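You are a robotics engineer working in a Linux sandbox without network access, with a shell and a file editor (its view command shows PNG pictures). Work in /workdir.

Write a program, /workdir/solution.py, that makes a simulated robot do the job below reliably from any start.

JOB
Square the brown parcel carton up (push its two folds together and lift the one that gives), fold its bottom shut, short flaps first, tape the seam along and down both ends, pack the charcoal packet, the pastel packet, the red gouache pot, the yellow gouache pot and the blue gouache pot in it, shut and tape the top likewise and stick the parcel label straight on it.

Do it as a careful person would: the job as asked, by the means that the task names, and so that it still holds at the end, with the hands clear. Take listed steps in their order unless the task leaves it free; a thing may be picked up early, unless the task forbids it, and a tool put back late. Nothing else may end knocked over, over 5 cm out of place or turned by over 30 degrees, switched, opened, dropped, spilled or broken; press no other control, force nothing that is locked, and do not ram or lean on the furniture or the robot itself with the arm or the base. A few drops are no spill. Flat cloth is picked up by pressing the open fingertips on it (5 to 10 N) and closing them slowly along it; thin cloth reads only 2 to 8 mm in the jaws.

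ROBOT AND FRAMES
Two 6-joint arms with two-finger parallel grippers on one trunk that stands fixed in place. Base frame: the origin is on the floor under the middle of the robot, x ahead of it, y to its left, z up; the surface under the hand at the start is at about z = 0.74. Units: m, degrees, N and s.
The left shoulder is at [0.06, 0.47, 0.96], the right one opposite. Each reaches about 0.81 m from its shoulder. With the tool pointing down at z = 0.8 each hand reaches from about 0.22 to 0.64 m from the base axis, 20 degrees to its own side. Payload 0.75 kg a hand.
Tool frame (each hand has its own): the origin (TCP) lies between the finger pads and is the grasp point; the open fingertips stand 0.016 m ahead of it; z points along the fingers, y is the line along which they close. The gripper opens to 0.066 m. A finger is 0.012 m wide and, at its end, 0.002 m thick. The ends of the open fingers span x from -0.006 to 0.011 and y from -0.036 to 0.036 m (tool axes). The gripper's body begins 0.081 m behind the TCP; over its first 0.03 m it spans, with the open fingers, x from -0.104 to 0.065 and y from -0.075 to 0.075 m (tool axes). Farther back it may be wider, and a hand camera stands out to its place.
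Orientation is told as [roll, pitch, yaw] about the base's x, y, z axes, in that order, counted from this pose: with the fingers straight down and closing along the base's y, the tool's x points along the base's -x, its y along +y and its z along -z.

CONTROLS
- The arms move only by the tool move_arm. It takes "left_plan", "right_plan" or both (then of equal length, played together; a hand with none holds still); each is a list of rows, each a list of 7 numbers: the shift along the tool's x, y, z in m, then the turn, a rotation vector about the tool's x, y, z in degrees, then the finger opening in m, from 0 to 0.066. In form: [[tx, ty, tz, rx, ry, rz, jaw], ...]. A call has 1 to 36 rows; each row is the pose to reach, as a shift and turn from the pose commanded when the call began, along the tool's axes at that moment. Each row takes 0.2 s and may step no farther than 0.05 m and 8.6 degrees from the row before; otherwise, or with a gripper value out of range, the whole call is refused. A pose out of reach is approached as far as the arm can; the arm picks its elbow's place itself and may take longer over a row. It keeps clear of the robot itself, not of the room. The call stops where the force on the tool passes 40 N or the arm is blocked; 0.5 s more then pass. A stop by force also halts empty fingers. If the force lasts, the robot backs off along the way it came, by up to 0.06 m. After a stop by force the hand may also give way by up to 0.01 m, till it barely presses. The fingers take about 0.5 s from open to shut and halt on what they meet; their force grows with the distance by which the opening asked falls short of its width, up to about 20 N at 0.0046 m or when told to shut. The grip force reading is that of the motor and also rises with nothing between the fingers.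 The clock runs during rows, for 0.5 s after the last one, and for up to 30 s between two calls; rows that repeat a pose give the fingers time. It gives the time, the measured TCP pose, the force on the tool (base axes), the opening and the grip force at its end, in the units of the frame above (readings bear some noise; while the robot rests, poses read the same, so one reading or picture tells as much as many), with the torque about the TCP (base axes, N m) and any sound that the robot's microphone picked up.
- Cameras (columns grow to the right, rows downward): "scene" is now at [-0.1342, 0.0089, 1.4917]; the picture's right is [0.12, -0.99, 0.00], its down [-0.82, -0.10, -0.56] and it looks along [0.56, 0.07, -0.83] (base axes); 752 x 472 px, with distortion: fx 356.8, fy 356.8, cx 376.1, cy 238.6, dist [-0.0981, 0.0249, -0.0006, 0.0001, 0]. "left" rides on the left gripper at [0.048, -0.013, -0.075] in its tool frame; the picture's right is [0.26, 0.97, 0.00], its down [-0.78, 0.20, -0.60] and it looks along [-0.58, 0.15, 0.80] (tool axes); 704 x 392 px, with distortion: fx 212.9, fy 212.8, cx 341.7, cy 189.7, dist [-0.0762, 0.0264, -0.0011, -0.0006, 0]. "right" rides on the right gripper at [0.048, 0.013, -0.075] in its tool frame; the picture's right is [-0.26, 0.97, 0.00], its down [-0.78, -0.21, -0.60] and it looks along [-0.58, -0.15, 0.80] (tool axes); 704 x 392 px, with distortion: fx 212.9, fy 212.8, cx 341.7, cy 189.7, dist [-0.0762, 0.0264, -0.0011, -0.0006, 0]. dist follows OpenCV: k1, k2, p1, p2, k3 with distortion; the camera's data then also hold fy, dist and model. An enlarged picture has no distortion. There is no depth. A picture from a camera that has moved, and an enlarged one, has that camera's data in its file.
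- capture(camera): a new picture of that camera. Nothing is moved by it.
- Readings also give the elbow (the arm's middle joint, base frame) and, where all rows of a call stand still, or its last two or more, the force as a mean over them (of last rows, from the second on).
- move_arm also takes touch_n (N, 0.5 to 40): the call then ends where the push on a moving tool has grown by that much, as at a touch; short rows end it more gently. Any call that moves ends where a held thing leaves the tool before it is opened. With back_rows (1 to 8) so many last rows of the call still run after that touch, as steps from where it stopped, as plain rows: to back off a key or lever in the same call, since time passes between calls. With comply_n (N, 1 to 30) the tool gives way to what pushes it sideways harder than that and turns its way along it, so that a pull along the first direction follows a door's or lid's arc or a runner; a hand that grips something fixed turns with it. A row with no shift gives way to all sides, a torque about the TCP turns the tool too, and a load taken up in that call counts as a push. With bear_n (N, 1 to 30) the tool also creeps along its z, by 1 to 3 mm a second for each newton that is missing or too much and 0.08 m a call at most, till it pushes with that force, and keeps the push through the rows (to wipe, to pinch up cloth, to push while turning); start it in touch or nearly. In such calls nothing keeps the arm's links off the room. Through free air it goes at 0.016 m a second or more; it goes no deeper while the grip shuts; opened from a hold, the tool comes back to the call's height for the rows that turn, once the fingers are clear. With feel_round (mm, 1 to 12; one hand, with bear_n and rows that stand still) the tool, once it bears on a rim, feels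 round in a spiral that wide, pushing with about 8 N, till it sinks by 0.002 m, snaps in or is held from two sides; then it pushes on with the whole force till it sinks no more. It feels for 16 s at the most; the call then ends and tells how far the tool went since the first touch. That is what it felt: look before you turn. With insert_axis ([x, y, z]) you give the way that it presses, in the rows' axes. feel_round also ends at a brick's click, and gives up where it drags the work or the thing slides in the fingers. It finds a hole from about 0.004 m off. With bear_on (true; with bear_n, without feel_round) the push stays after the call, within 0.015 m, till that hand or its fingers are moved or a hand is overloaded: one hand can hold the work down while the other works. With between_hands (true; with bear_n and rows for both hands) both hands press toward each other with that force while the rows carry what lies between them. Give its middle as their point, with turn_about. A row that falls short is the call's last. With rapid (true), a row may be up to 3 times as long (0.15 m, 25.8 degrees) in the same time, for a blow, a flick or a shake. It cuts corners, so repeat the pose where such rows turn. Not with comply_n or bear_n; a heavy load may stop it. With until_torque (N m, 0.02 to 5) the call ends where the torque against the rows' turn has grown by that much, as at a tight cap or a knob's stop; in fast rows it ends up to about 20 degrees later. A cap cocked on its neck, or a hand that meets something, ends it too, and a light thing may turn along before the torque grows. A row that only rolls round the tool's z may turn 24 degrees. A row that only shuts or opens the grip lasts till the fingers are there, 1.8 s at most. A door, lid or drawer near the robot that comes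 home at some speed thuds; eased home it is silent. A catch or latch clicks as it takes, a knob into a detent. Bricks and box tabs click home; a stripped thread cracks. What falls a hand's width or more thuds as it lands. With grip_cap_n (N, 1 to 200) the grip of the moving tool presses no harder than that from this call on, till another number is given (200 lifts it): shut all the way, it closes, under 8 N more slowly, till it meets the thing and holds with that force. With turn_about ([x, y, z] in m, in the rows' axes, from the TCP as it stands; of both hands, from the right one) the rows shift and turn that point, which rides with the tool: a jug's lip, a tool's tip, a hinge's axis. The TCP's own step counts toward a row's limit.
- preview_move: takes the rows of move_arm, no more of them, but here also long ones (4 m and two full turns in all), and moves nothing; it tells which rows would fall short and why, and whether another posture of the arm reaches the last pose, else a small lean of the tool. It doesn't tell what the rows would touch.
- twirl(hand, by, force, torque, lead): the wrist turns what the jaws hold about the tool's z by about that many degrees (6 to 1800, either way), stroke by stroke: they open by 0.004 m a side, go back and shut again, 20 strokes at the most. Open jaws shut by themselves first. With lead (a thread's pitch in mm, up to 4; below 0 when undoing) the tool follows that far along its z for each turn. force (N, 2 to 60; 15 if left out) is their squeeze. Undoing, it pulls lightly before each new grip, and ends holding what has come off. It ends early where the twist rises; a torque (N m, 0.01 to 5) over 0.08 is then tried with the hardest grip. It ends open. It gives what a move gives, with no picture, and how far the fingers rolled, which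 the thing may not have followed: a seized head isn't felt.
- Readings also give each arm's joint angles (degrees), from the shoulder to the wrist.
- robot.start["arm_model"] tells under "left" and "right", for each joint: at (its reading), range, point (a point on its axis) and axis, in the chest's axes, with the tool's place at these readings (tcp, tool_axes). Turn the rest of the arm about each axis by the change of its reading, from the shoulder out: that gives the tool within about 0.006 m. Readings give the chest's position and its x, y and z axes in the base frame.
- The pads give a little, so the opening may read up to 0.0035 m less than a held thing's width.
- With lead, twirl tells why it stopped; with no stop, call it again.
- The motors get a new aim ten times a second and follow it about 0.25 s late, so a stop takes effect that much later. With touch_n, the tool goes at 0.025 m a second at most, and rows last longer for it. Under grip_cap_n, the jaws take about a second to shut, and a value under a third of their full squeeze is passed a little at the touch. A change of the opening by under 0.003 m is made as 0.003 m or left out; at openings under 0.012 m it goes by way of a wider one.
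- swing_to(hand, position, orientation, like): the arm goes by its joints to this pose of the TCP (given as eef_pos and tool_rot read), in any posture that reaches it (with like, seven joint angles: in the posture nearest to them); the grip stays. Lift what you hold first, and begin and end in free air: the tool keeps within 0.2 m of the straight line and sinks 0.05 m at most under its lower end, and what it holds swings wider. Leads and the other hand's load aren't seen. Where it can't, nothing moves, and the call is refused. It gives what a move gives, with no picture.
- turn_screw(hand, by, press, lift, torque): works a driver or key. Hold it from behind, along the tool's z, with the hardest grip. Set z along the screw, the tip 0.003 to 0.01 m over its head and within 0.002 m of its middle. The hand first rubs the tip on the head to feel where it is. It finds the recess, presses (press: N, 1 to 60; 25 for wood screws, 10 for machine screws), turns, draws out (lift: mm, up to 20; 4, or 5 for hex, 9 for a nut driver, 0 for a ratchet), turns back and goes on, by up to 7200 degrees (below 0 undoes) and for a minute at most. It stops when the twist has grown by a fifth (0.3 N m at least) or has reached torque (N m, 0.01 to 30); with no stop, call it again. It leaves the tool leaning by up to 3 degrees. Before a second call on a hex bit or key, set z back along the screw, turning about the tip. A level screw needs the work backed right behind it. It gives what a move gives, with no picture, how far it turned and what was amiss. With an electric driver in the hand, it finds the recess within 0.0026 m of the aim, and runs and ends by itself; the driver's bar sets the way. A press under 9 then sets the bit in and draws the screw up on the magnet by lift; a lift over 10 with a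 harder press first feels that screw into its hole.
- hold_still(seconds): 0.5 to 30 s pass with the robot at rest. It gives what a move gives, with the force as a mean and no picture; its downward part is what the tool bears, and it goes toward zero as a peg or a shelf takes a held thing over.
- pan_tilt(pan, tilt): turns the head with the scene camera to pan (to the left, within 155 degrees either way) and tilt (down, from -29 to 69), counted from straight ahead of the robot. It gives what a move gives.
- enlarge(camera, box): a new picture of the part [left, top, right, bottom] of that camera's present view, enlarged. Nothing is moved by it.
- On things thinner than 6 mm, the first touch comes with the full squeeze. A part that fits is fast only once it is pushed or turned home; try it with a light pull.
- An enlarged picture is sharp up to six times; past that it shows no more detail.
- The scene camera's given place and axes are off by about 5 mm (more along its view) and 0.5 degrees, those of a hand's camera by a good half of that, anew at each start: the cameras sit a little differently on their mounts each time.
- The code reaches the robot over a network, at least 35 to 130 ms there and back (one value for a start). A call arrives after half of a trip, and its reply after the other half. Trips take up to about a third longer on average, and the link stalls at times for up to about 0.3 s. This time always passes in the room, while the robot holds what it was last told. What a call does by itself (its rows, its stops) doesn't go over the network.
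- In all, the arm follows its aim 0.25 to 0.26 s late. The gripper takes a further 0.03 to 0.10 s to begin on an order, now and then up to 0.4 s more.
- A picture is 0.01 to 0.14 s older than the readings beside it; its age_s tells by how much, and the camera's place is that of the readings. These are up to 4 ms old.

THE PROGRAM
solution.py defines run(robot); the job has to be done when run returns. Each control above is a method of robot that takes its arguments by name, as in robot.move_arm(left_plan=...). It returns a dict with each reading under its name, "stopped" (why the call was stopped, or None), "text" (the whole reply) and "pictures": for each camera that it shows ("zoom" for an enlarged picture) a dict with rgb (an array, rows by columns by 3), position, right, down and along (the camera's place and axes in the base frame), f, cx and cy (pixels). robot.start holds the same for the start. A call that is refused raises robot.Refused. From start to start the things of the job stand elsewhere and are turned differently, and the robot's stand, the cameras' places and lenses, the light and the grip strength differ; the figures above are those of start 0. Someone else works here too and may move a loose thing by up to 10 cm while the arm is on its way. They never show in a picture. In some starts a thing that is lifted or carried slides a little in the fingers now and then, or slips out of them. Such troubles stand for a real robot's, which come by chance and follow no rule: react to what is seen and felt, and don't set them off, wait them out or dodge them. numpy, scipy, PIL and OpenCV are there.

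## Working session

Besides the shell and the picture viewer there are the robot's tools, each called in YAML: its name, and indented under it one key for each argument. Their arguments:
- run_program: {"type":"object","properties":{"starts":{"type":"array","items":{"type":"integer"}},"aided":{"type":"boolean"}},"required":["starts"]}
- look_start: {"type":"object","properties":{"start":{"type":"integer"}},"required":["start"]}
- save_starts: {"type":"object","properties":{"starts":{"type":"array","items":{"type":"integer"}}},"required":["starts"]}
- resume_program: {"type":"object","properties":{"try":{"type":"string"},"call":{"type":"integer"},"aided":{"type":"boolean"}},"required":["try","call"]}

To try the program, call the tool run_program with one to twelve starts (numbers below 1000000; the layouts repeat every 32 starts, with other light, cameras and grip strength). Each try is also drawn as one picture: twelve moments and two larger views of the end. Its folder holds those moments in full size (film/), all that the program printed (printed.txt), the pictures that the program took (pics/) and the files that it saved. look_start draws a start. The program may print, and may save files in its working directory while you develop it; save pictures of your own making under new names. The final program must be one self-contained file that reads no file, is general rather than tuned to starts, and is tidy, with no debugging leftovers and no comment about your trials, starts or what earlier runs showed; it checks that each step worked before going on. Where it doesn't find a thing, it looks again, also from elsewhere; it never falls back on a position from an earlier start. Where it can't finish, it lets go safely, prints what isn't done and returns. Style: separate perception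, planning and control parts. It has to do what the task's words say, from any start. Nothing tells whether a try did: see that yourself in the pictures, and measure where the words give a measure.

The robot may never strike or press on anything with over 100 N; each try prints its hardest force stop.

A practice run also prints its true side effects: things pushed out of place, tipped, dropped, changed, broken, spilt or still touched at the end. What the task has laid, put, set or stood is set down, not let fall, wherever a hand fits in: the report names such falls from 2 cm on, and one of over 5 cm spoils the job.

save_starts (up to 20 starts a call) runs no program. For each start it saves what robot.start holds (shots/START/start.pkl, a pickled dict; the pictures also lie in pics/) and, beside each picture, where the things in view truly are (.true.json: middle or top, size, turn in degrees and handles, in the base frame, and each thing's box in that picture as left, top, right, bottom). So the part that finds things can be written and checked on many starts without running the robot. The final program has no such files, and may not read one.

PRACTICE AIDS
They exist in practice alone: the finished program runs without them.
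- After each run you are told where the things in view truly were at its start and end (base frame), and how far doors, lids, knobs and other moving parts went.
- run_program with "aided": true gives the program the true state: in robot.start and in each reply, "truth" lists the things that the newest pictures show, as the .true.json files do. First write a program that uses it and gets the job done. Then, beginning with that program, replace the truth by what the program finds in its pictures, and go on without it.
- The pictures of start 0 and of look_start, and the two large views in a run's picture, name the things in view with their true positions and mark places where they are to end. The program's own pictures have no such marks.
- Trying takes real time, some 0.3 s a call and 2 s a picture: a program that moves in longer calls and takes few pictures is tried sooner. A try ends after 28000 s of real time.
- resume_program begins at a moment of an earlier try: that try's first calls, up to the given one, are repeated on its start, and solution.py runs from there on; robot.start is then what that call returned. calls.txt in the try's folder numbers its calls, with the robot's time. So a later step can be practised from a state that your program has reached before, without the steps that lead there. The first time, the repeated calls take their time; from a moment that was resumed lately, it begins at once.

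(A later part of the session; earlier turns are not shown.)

View /workdir/dev/a.png

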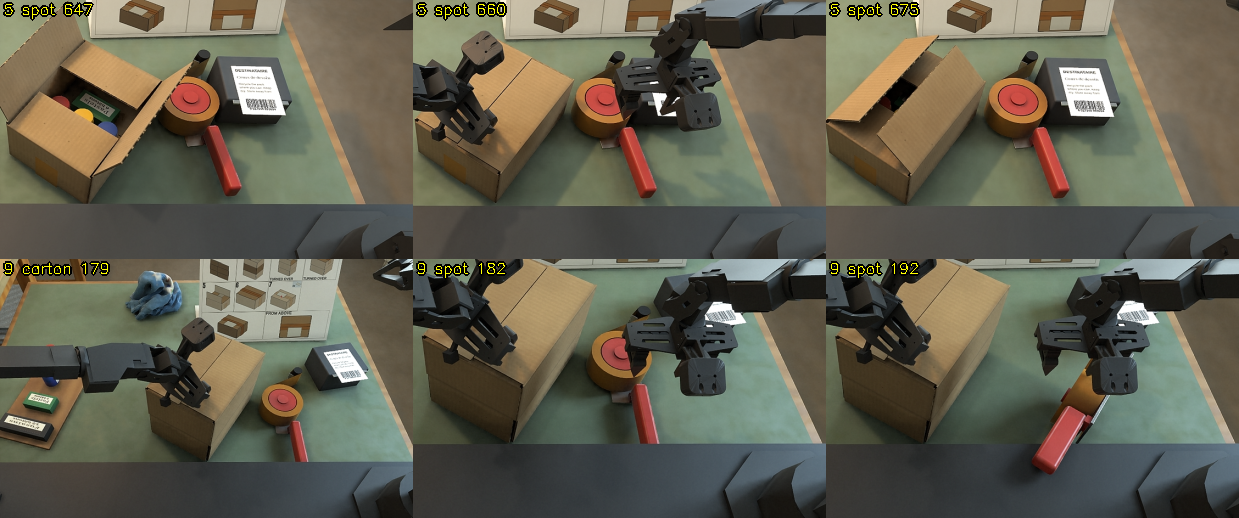

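```bash
cd /workdir; wc -l dev/src/*.py; cat dev/src/e_job.py
```

```text
   158 dev/src/a_base.py
   374 dev/src/b_control.py
   608 dev/src/c_view.py
   447 dev/src/d_plan.py
   630 dev/src/e_job.py
  2217 total


# ======================================================================================
# The job
# ======================================================================================

WORK_AREA = {FLAT_CARTON: ([0.37, 0.03], 0.17), GUN: ([0.38, -0.27], 0.16), LABEL: ([0.42, -0.42], 0.15),
             **{good: ([0.41, 0.41], 0.2) for good in GOODS}}
TRIES = 5


class Job:
    """Each step begins with a look, so that it can be tried again after any trouble."""

    def __init__(self, robot):
        self.arms = Arms(robot)
        self.eyes = Eyes(self.arms)
        self.gun = self.gun_home = self.hang = self.grip = self.carton = None
        self.untaped = []
        self.failures = 0

    def steps(self):
        return [("calibrating", self.calibrate),
                ("drawing the tape gun aside", self.draw_gun_aside),
                ("squaring the carton", self.square),
                ("standing it bottom up", partial(self.stand_up, standing(FOLDING_PLACE, BOTTOM_UP_Z))),
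                ("shutting and taping the bottom", partial(self.seal, FOLDING_PLACE, BOTTOM_TAPING_PLACE)),
                ("tipping the carton over", self.tip_over),
                ("standing it upright", partial(self.stand_up, standing(PACKING_PLACE, UPRIGHT_Z))),
                ("spreading its flaps", self.spread_long_flaps),
                *[(f"packing the {good.name}", partial(self.pack, good)) for good in GOODS],
                ("shutting and taping the top", partial(self.seal, PACKING_PLACE, TOP_TAPING_PLACE)),
                ("putting the tape gun back", self.return_gun),
                ("sticking the label on", self.stick_label),
                ("rubbing the label down", self.rub_label)]

    def attempt(self, step):
        for self.failures in range(TRIES):
            try:
                return step()
            except Trouble as trouble:
                print('  !! TROUBLE', DEV.n, trouble)
                last = trouble
                self.withdraw()
        raise last

    def withdraw(self):
        """Puts the gun down, lets go of the carton and takes the hands out of the way."""
        arms = self.arms
        if self.grip is not None:
            self.put_gun_down()
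        arms.busy.clear()
        working = [hand for hand in HANDS if not arms.parked(hand)]
        if working:
            arms.grip({hand: min(arms.width(hand) + 0.015, JAW_OPEN) for hand in working})
        for hand in working:
            arms.move({hand: away(hand, arms.wanted(hand))})
        self.park()

    def reach(self, paths):
        """Brings hands to the start of their paths."""
        for hand, path in paths.items():
            self.arms.travel(hand, path)

    def park(self, hands=HANDS):
        for hand in hands:
            self.arms.park(hand)

    def hover(self, thing, frame, paths_for):
        """Brings the hands near a thing, and again if it has been moved meanwhile. Gives its frame."""
        for _ in range(TRIES):
            self.reach(paths_for(frame))
            before, frame = frame, self.eyes.find(thing, frame[:2, 3])
            if close(before, frame, 0.015, 10) and not self.arms.parked(*paths_for(frame)):
                return frame
            print('  !! MOVED', thing.name, fr(before), fr(frame), tru(thing.name))
        raise Trouble(f"the {thing.name} does not stay put")

    def look_at_carton(self, *other_states):
        self.park()
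        self.carton = self.eyes.find_carton(self.carton, *other_states)
        return self.carton.frame

    def go_to_carton(self, jaws, paths):
        """Brings the hands to the start of their paths, and makes sure that the carton is still there."""
        self.arms.grip(jaws)
        self.reach(paths)
        seen = self.eyes.carton(self.carton)
        if seen is not None and not close(seen.frame, self.carton.frame, 0.02, 10):
            raise Trouble("the carton has been moved")

    # Getting ready --------------------------------------------------------------------

    def calibrate(self):
        arms, eyes = self.arms, self.eyes
        arms.grip({hand: JAW_OPEN for hand in HANDS})
        for hand in HANDS:
            arms.synchronise(hand)
            arms.glide(hand, [PARK_JOINTS])
        eyes.turn_head(0)
        eyes.learn_table_hue()
        for hand in HANDS:
            seen = 0
            for joints in SURVEY_POSTURES:
                arms.glide(hand, [joints, joints])
                seen += eyes.sight_fingertips(hand)
            arms.glide(hand, [PARK_JOINTS])
            if seen < len(SURVEY_POSTURES):
                raise Trouble(f"the {hand} fingertips are not to be seen")
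        if eyes.update_calibration() > 0.002:
            raise Trouble("the camera and the arms do not agree")

    def feel_table(self, hand, tool):
        """Touches the table from just above it, and corrects the calibration by what is felt."""
        arms = self.arms
        corners = tip_corners(JAW_OPEN)
        arms.follow({hand: raised(tool, TABLE_Z + 0.002 - place(tool, corners)[:, 2].min())}, step=0.01)
        if arms.feel_down(hand) and place(arms.measured(hand), corners)[:, 2].min() < TABLE_Z + 0.0055:
            self.eyes.calibration.touches += [(hand, arms.told(hand), corners, TABLE_Z)] * 3
            self.eyes.update_calibration()
        arms.move({hand: raised(tool, 0.015)}, step=0.01)

    def draw_gun_aside(self):
        self.gun = self.eyes.find(GUN, *WORK_AREA[GUN])
        self.draw_gun(gun_aside(self.eyes.room([place(self.gun, corners) for corners in GUN_BULK]), self.gun))

    def return_gun(self):
        self.bring_carton(LABELLING_PLACE, 0.02, 8)
        self.gun = self.eyes.find(GUN, self.gun[:2, 3])
        self.draw_gun(self.gun_home)

    def draw_gun(self, goal):
        """Slides the lying gun over the table."""
        self.grasp_gun(FULL_GRIP, [gun_hold(goal)])
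        self.arms.follow({RIGHT: gun_hold(goal)}, step=0.012)
        self.let_go_of_gun()
        self.park()
        self.gun = self.eyes.find(GUN, goal[:2, 3])
        if not close(self.gun, goal, 0.02, 12):
            raise Trouble("the gun has not come along")

    def grasp_gun(self, force, later):
        """Takes the lying gun by its handle, in a posture that also suits later poses."""
        arms = self.arms
        arms.grip({RIGHT: JAW_OPEN})
        self.gun = self.hover(GUN, self.gun, lambda gun: {RIGHT: [raised(gun_hold(gun), 0.1), gun_hold(gun), *later]})
        self.gun_home = self.gun if self.gun_home is None else self.gun_home
        arms.follow({RIGHT: [raised(gun_hold(self.gun), 0.05), gun_hold(self.gun)]}, step=0.015)
        arms.grip({RIGHT: 0.0}, force)
        if abs(arms.width(RIGHT) - HANDLE_WIDTH) > 0.005:
            raise Trouble("the gun's handle is not in the jaws")

    def let_go_of_gun(self):
        self.grip, self.arms.load[RIGHT] = None, NO_LOAD
        self.arms.busy.discard(RIGHT)
        self.arms.grip({RIGHT: JAW_OPEN})
        self.arms.follow({RIGHT: raised(self.arms.wanted(RIGHT), 0.12)})

    # Squaring -------------------------------------------------------------------------

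    def square(self):
        if self.carton is None or self.carton.angle < 15:
            self.carton = Tube.of(self.lay_carton_ready(), 2)
        self.open_carton(self.carton.flat, max(self.carton.angle - 8, 2), FOLD_HEIGHTS[self.failures])
        self.look_at_carton(*[Tube.of(self.carton.flat, angle) for angle in (2, 30)])
        if self.carton.angle < 55:
            raise Trouble("the carton does not stay open")

    def lay_carton_ready(self):
        """Slides the flat carton to where the fingers can get at both folds. Gives its frame."""
        arms, eyes = self.arms, self.eyes
        arms.grip({hand: JAW_OPEN for hand in HANDS})
        flat = eyes.find(FLAT_CARTON, *WORK_AREA[FLAT_CARTON])
        goal = squaring_place(eyes.room(FLAT_CARTON.at(flat)))
        for attempt in range(TRIES):
            if close(flat, goal, 0.008 + 0.004 * attempt, 3 + attempt):
                return flat
            flat = self.hover(FLAT_CARTON, flat, lambda frame: both(on_flat_carton, [frame, frame, goal], [0.08, 0, 0]))
            arms.follow(both(on_flat_carton, [flat] * 2, [0.02, -0.004]), step=0.012)
            arms.follow(both(on_flat_carton, [goal], [-0.004]), step=0.012, angle=2)
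            arms.follow(both(on_flat_carton, [goal], [0.08]))
            flat = eyes.find(FLAT_CARTON, goal[:2, 3], 0.15)
            print('flat', fr(flat), 'goal', fr(goal))
        raise Trouble("the flat carton cannot be slid into the clear")

    def open_carton(self, flat, start, height):
        """Pushes the folds together and lifts the right one, to well beyond square for the creases to set."""
        arms, flat_still = self.arms, start < 5
        heights = {LEFT: 0.0, RIGHT: height}

        def folds(angles, squeezes=(None,)):
            return both(lambda hand, angle, squeeze: at_fold(hand, flat, angle, squeeze, heights[hand]),
                        angles, itertools.cycle(squeezes))

        def squeezed():
            return (arms.lag(RIGHT) - arms.lag(LEFT)) @ flat[:3, 0]

        beside = {hand: path[0] for hand, path in folds([start], [-0.012]).items()}
        later = folds(np.linspace(start, OVERBEND, 6))
        self.go_to_carton({hand: JAW_OPEN for hand in HANDS}, {hand: [raised(beside[hand], 0.08)] + later[hand] for hand in HANDS})
        arms.follow({hand: raised(beside[hand], 0.02) for hand in HANDS})
        for hand in HANDS if flat_still else [LEFT]:
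            self.feel_table(hand, beside[hand])
        for gap in np.linspace(0.012, 0.003, 6):
            arms.follow(folds([start], [-gap]), step=0.005, hold=1)
            for hand in HANDS:
                excess = arms.measured(hand)[2, 3] - beside[hand][2, 3]
                heights[hand] -= np.clip(excess, -0.001, 0.002) * (abs(excess) > 0.0007)
            print('   z', [round((arms.measured(hand)[2, 3] - beside[hand][2, 3]) * 1e3, 1) for hand in HANDS], end='')
        arms.follow(folds([start]), step=0.005, hold=1)
        show(arms, 'pre'); angles('wall')
        angle = start
        for rising in np.array_split(np.arange(start + 2, 91, 2), 5):
            if squeezed() > 0.05 or angle < 40 and flat_still and squeezed() < 0.012:
                break
            arms.follow(folds(rising), step=0.012)
            show(arms, 'th%d' % rising[-1]); angles('wall')
            angle = rising[-1]
        else:
            arms.follow(folds(np.arange(90, OVERBEND + 1, 5)), step=0.012)
            show(arms, 'over'); angles('wall')
            arms.wait(30)
            back = np.arange(OVERBEND - 5, 84, -5)
            arms.follow(folds(back, np.interp(back, [90, 110], [0.002, 0.007])), step=0.015)
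            start = angle = 85
        if angle > start:
            arms.follow(folds(np.linspace(angle, start, 8), [0.004]), step=0.015)
        arms.follow({hand: off_fold(hand, arms.wanted(hand), flat) for hand in HANDS}, step=0.012)
        self.carton = Tube.of(flat, 75)
        angles('wall')

    # Moving the carton ----------------------------------------------------------------

    def stand_up(self, goal):
        """Takes the lying carton by its near short flaps, squares it and stands it up."""
        if isinstance(self.carton, Tube):
            self.look_at_carton()
            lying = self.carton
            try:
                self.carry_by_flaps(standing_up(replace(lying, angle=90).frame, goal), lying.angle)
            finally:
                self.withdraw()
                self.look_at_carton(Carton(goal), lying)
        if isinstance(self.carton, Tube):
            raise Trouble("the carton is still lying")

    def carry_by_flaps(self, frames, angle=90.0):
        """Pinches both short flaps, takes the carton through the frames and leaves it there."""
        arms, carton, count = self.arms, self.carton.frame, len(frames)
        approach = both(round_short_flap, [raised(carton, 0.06), carton, carton], [angle] * 3, [0] * 3, [0.065, 0.05, 0])
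        carrying = both(round_short_flap, frames, [90] * count, [0, 0] + [10] * (count - 2))
        self.go_to_carton({hand: 0.055 for hand in HANDS}, {hand: approach[hand] + carrying[hand] for hand in HANDS})
        arms.follow(approach, step=0.02)
        arms.grip({hand: 0.0 for hand in HANDS}, GENTLE_GRIP)
        show(arms, 'pinch'); angles('wall')
        if not all(0.001 < arms.width(hand) < 0.007 for hand in HANDS):
            raise Trouble("a flap is not in the jaws")
        arms.follow(carrying, step=0.016, angle=3.5, despite_slip=True)
        show(arms, 'down'); angles('wall')
        arms.grip({hand: PUSHING_JAW for hand in HANDS})
        arms.follow(both(round_short_flap, frames[-1:], [90], [10], [0.055]))
        self.park()

    def carry_by_walls(self, hold, frames):
        """Squeezes the carton between the hands, takes it through the frames and leaves it there."""
        arms, frame = self.arms, self.carton.frame

        def holding(frames, gap):
            return both(hold.at, frames, [gap] * len(frames))

        approach = {hand: hold.way_to(hand, frame) for hand in HANDS}
        self.go_to_carton({hand: hold.jaw for hand in HANDS},
                          {hand: approach[hand] + holding(frames, 0.0)[hand] for hand in HANDS})
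        arms.follow(approach)
        gap = -hold.squeeze
        arms.follow(holding([frame], gap), step=0.008, hold=1)
        for first in range(0, len(frames), 4):
            give = (arms.lag(RIGHT) - arms.lag(LEFT)) @ frame[:3, 0] / 2
            print(DEV.n, 'carry %d gap %d give %d' % (first, gap * 1e3, give * 1e3), holdrep(arms))
            if first and give < 0.3 * hold.squeeze:
                break
            gap = np.clip(gap + give - hold.squeeze, -hold.squeeze - 0.012, -hold.squeeze + 0.004)
            arms.follow(holding(frames[first:first + 4], gap), step=0.015, angle=3.5)
            frame = frames[first:first + 4][-1]
        arms.follow(holding([frame], 0.015), step=0.012)
        arms.follow({hand: hold.way_to(hand, frame)[::-1] for hand in HANDS})
        self.park()

    def bring_carton(self, spot, distance, angle):
        """Sees to it that the standing carton is near enough to a place."""
        goal = standing(spot, self.carton.frame[2, 3])
        for attempt in range(TRIES):
            if close(self.look_at_carton(), goal, distance + 0.004 * attempt, angle + attempt):
                return
            frames = sliding(self.carton.frame, goal)
            if max(self.carton.short) < 45:
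                self.carry_by_flaps([raised(frame, 0.003) for frame in frames] + [goal])
            else:
                self.carry_by_walls(sliding_hold(goal), frames)
            self.carton = replace(self.carton, frame=goal)
        raise Trouble("the carton cannot be brought into place")
< truncated lines 309-347 >
...ed(carton, 0.06)], np.r_[np.linspace(SHORT_OVERBEND, 60, 6), 60]))
        angles('flap')

    def spread_long_flaps(self):
        """Bends the long flaps outward, to make room for the hand."""
        self.bring_carton(PACKING_PLACE, 0.02, 8)
        arms, carton = self.arms, self.carton.frame
        outward = np.linspace(-22, 72, 12)
        paths = both(spreading, [raised(carton, 0.06)] + [carton] * 12, np.r_[outward[0], outward])
        self.go_to_carton({hand: 0.0 for hand in HANDS}, paths)
        arms.follow(paths, step=0.015)
        show(arms, 'spread'); angles('top')
        arms.follow(both(spreading, [carton] * 3 + [raised(carton, 0.07)], [50, 30, 15, 15]))
        self.carton = replace(self.carton, long=(-SPREAD, -SPREAD))
        self.look_at_carton()
        angles('top')
        if max(self.carton.long) > -8:
            raise Trouble("a long flap still stands in the way")

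    def fold_long_flaps(self):
        """Folds the long flaps shut, and leaves the left hand holding both down."""
        arms, carton = self.arms, self.carton.frame
        start = min(*self.carton.long, 0)
        inward = np.linspace(start - 10, 90, 14)
        paths = both(on_long_flap, [raised(carton, 0.08)] + [carton] * 15, np.r_[inward[0], inward[0], inward],
                     [0.3 * start / 1000 - 0.012] * 2 + [0.0] * 14)
        self.go_to_carton({LEFT: HOLDING_JAW, RIGHT: PUSHING_JAW}, paths)
        arms.follow(paths, step=0.015, tries=1)
        self.carton = replace(self.carton, long=(60, 60))
        arms.follow(both(on_long_flap, [carton], [90], [0.014]), step=0.005, hold=10)
        show(arms, 'long'); angles('flap')
        arms.follow({LEFT: [on_long_flap(LEFT, carton, 90, 0.008), astride_seam(carton, 0.008), astride_seam(carton, 0.016)]},
                    step=0.012)
        arms.busy.add(LEFT)
        arms.follow({RIGHT: raised(on_long_flap(RIGHT, carton, 90), 0.06)})
        arms.park(RIGHT)
        show(arms, 'astride'); angles('flap')
        if arms.lag(LEFT)[2] > 0.028:
            raise Trouble("the long flaps do not shut")
        self.carton = replace(self.carton, long=(90, 90))
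        seen = self.eyes.carton(self.carton)
        self.carton = seen or self.carton

    # Packing --------------------------------------------------------------------------

    def pack(self, good):
        """Takes one of the goods from the board, and sets it down in its slot."""
        self.bring_carton(PACKING_PLACE, 0.03, 14)
        arms, eyes, carton, grip = self.arms, self.eyes, self.carton.frame, goods_grip(good, self.failures > 0)
        others = [eyes.spot(other, *WORK_AREA[other]) for other in GOODS[GOODS.index(good) + 1:]]
        found = eyes.find(good, *WORK_AREA[good])
        if within(carton, found):
            return
        way_in = [frame @ grip for frame in into_slot(good, carton)]

        def way_down(frame):
            hold = goods_hold(good, frame, carton, [other for other in others if other is not None]) @ grip
            return [raised(hold, CLEAR_OF_FLAPS - frame[2, 3]), raised(hold, 0.05), hold]

        arms.grip({LEFT: JAW_OPEN})
        found = self.hover(good, found, lambda frame: {LEFT: way_down(frame) + way_down(frame)[:1] + way_in})
        high, above, hold = way_down(found)
        arms.follow({LEFT: [high, above]}, hold=1)
        arms.take_up_lag(LEFT)
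        arms.follow({LEFT: hold}, step=0.012)
        print(good.name, 'found', fr(found), 'true', tru(good.name))
        arms.grip({LEFT: 0.0}, GENTLE_GRIP)
        show(arms, 'grip', [LEFT])
        if not 0.034 < arms.width(LEFT) < 0.056:
            raise Trouble(f"the {good.name} is not in the jaws")
        try:
            arms.follow({LEFT: [high, *way_in[:3]]}, step=0.02, hold=1)
        except Slipped:
            raise
        except Trouble:
            arms.follow({LEFT: [way_in[0], high, hold]})
            raise
        arms.take_up_lag(LEFT)
        arms.follow({LEFT: raised(way_in[3], 0.003 + 0.012 * (self.failures > 0))}, step=0.008)
        arms.feel_down(LEFT, 0.008 + 0.012 * (self.failures > 0))
        show(arms, 'set', [LEFT]); inhand(self, good, grip)
        arms.grip({LEFT: arms.width(LEFT) + 0.009})
        arms.follow({LEFT: [raised(way_in[3], 0.03), way_in[1], way_in[0]]}, step=0.015)
        inhand(self, good, grip)

    # Taping ---------------------------------------------------------------------------

    def take_gun(self):
        """Lifts the gun in a light grip, so that it swings down onto its rest, and then grips it hard."""
        arms, carton = self.arms, self.carton.frame
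        later = way_to_seam(self.gun, carton) + [gun_on(carton, *waypoint) for stroke in STROKES for waypoint in stroke.coming]
        for _ in range(TRIES):
            self.grasp_gun(13, [lifting(self.gun)] + [frame @ gun_grip() for frame in later])
            self.hold_gun((GUN_HANG, GUN_SLIDE))
            try:
                arms.follow({RIGHT: lifting(self.gun)}, step=0.015, hold=3)
                arms.grip({RIGHT: 0.0}, FULL_GRIP)
                show(arms, 'lifted', [RIGHT], True)
                return self.move_gun(way_to_seam(self.gun, carton))
            except Slipped:
                self.let_go_of_gun()
        raise Trouble("the gun keeps slipping out of the jaws")

    def hold_gun(self, hang):
        self.hang, self.grip = hang, gun_grip(*hang)
        self.arms.busy.add(RIGHT)
        self.arms.load[RIGHT] = (GUN_MASS, place(invert(self.grip), GUN_WEIGHT_AT))

    def look_at_held_gun(self, sideways):
        """How far the gun has slid along its handle shows only where the camera sees it from the side."""
        seen = self.eyes.held_gun(self.hang, (5, 0.008 * sideways))
        self.hold_gun(self.hang if seen is None else seen)

    def move_gun(self, frames, **options):
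        try:
            self.arms.follow({RIGHT: [frame @ self.grip for frame in frames]}, **options)
        except Slipped:
            self.grip, self.arms.load[RIGHT] = None, NO_LOAD
            raise

    def roll(self, waypoints, aside=0.0, **options):
        seam = self.carton.frame @ pose(aside * Y)
        self.move_gun([gun_on(seam, *waypoint) for waypoint in waypoints], **options)

    def roller_lag(self):
        roller = place(invert(self.grip), ROLLER)
        return place(self.arms.measured(RIGHT), roller) - place(self.arms.wanted(RIGHT), roller)

    def stroke(self, stroke, aside):
        """Lays tape along one face, pressing till it is heard to come off the roll. False if it never is."""
        arms, pressing, rolling = self.arms, np.array(stroke.pressing, float), np.array(stroke.rolling)
        normal = unit(self.carton.frame[:3, :3] @ (pressing[0] * -X if pressing[0] else Z))
        self.roll(stroke.coming, aside, step=0.015)
        arms.anchor(RIGHT)
        self.look_at_held_gun(sideways=False)
        depth, heard = -0.016, arms.sounds.count("rip")
        self.roll([stroke.coming[-1], rolling[0] + depth * pressing], aside, step=0.01, hold=1)
        arms.take_up_lag(RIGHT)
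        while True:
            depth += np.clip(0.5 * (FIRM_LAG - self.roller_lag() @ normal), 0.003, 0.005)
            self.roll([rolling[0] + depth * pressing], aside, step=0.005, hold=1)
            if depth > 0.04 or arms.sounds.count("rip") > heard or self.roller_lag() @ normal > FIRM_LAG:
                break
        depth += stroke.extra
        for waypoint in rolling:
            self.roll([waypoint + depth * pressing], aside, step=0.007, angle=3)
            if waypoint[1] < 0.02: rep = gunrep(self, waypoint + depth * pressing)
            depth += np.clip(FIRM_LAG - self.roller_lag() @ normal, 0.0, 0.002)
        print(rep, 'depth', mm(depth), 'rips', arms.sounds.count('rip') - heard, 'aside', mm(aside))
        self.roll(stroke.leaving, aside, step=0.012)
        return arms.sounds.count("rip") > heard

    def tape(self):
        """Tapes the seam that the left hand holds shut, and goes again over what is seen to have stayed bare."""
        arms, carton = self.arms, self.carton.frame
        misses, astride = {stroke: 0 for stroke in STROKES}, True
        for _ in range(TRIES):
            self.look_at_held_gun(sideways=True)
            for stroke in list(self.untaped):
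                if stroke in STROKES[2:] and astride:
                    if ALONG_FAR_HALF in self.untaped:
                        break
                    arms.follow({LEFT: [astride_seam(carton, -0.02), beside_seam(carton, -0.02), beside_seam(carton, 0.016)]},
                                step=0.015)
                    astride = False
                if self.stroke(stroke, SIDESTEPS[misses[stroke] % len(SIDESTEPS)]):
                    self.untaped.remove(stroke)
                else:
                    misses[stroke] += 1
            self.move_gun(off_carton(carton, arms.wanted(RIGHT) @ invert(self.grip)) + [beyond_carton(carton)])
            self.review_tape(self.eyes.look(place(carton, LID * Z), 0.17), STROKES[1:])
            if not self.untaped:
                return

    def review_tape(self, view, strokes):
        """Notes which of the strokes a picture shows to be done, and which not."""
        for stroke in strokes:
            shown = [taped(view, self.carton.frame, spot) for spot in stroke.spots]
            print('   tape', STROKES.index(stroke), ''.join({None: '?', True: '#', False: '.'}[s] for s in shown))
            if False in shown:
                self.untaped = [other for other in STROKES if other is stroke or other in self.untaped]
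            elif None not in shown and stroke in self.untaped:
                self.untaped.remove(stroke)

    def inspect_tape(self):
        """Looks over the whole length of the tape, with the hands off the carton."""
        arms, carton = self.arms, self.look_at_carton(*self.carton.sprung())
        self.review_tape(self.eyes.look(place(carton, LID * Z), 0.17), STROKES[1:])
        way = behind_far_wall(carton)
        arms.grip({RIGHT: JAW_OPEN})
        arms.travel(RIGHT, way)
        arms.follow({RIGHT: way})
        self.review_tape(self.eyes.look_from(RIGHT), STROKES[:1])
        arms.follow({RIGHT: way[0]})
        self.park()
        if self.untaped:
            raise Trouble("the tape has not taken all along")

    def put_gun_down(self):
        """Stands the gun on its roller and lowers the handle, in a light grip that lets it swing back."""
        arms, beyond = self.arms, beyond_carton(self.carton.frame)
        touching_down, lying_flat = laying_down(self.gun, self.grip)
        high = shifted(touching_down @ invert(self.grip), [0.0, -0.03, 0.11])
        self.move_gun(off_carton(self.carton.frame, arms.wanted(RIGHT) @ invert(self.grip)) + [beyond] + swung(beyond, high))
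        arms.follow({RIGHT: [shifted(touching_down, [0.0, -0.01, 0.05]), raised(touching_down, 0.01)]})
        arms.follow({RIGHT: raised(touching_down, -0.004)}, step=0.005)
        arms.grip({RIGHT: 0.0}, 12)
        arms.load[RIGHT] = NO_LOAD
        arms.follow({RIGHT: lying_flat}, step=0.012)
        show(arms, 'flat', [RIGHT]); print(tru('red tape gun'))
        self.let_go_of_gun()
        arms.park(RIGHT)

    # Labelling ------------------------------------------------------------------------

    def peel_label(self, later):
        """Pinches the end of the label that stands out from its feeder, and peels it off."""
        arms = self.arms
        arms.grip({RIGHT: 0.03})
        label = self.hover(LABEL, self.eyes.find(LABEL, *WORK_AREA[LABEL]),
                           lambda frame: {RIGHT: to_label(frame) + peeling(frame) + later})
        arms.follow({RIGHT: to_label(label)[:3]}, step=0.015, hold=1)
        arms.take_up_lag(RIGHT)
        arms.follow({RIGHT: to_label(label)[2:]}, step=0.008, hold=1)
        arms.grip({RIGHT: 0.0}, FULL_GRIP)
        arms.busy.add(RIGHT)
        arms.follow({RIGHT: peeling(label)}, step=0.008)
        pic(self, 'peeled')

    def stick_label(self):
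        spot = label_place(self.look_at_carton())
        if not (self.failures and self.eyes.stuck_label(spot) is not None):
            self.peel_label([frame @ label_grip() for frame in [raised(laying(spot)[0], 0.06)] + laying(spot)])
            self.carton = self.eyes.carton(self.carton) or self.carton
            self.lay_label(label_place(self.carton.frame))

    def lay_label(self, spot):
        """Lays the label on from its free end, which the left hand then holds while the right one lets go."""
        arms, eyes, grip, frames = self.arms, self.eyes, label_grip(), laying(spot)
        arms.follow({RIGHT: raised(frames[0], 0.06) @ grip})
        for height in (0.035, 0.018):
            arms.follow({RIGHT: raised(frames[0], height) @ grip}, step=0.008, hold=1)
            arms.take_up_lag(RIGHT)
            pic(self, 'hover')
            seen = eyes.held_label()
            if seen is None and eyes.spot(LABEL, *WORK_AREA[LABEL]) is not None:
                raise Trouble("the label has stayed on its feeder")
            grip = grip if seen is None else seen
        arms.follow({RIGHT: [frame @ grip for frame in [raised(frames[0], 0.012)] + frames]}, step=0.005)
        pic(self, 'laid')
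        pressing = [on_label(spot, 0.015, depth, PUSHING_JAW) for depth in (-0.08, -0.01, 0.006)]
        arms.grip({LEFT: PUSHING_JAW})
        arms.travel(LEFT, pressing)
        arms.follow({LEFT: pressing}, step=0.012)
        arms.busy.discard(RIGHT)
        arms.grip({RIGHT: 0.012})
        arms.follow({RIGHT: off_label(arms.wanted(RIGHT), spot)}, step=0.006)
        pic(self, 'off')
        arms.follow({LEFT: pressing[0]})

    def rub_label(self):
        """Smooths the label down lane by lane, while the right hand steadies the carton."""
        arms, carton = self.arms, self.look_at_carton()
        label = self.eyes.stuck_label(label_place(carton))
        print(fr(label_place(carton)), fr(label), lab())
        if label is None:
            raise Trouble("the label is not on the carton")
        holding = [steadying(carton, depth) for depth in (-0.08, -0.01, 0.01)]
        self.go_to_carton({RIGHT: PUSHING_JAW}, {RIGHT: holding})
        arms.follow({RIGHT: holding}, step=0.012)
        for jaw in (0.0, 0.028, 0.058):
            arms.grip({LEFT: jaw})
            arms.travel(LEFT, rubbing(label, jaw))
            arms.follow({LEFT: rubbing(label, jaw)[:2]}, step=0.008, hold=1)
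            show(arms, 'rub')
            arms.follow({LEFT: rubbing(label, jaw)[2:]}, step=0.008)
        arms.follow({RIGHT: holding[0]})
        self.park()
        print(fr(self.eyes.stuck_label(label)), lab(), truebox())


def run(robot):
    job = Job(robot)
    steps = job.steps()
    for index, (name, step) in enumerate(steps):
        try:
            job.attempt(step)
        except Trouble as trouble:
            print(f"Stopped because {trouble}. Not done: {', '.join(name for name, _ in steps[index:])}.")
            return
    print("The parcel is packed, taped and labelled.")
```

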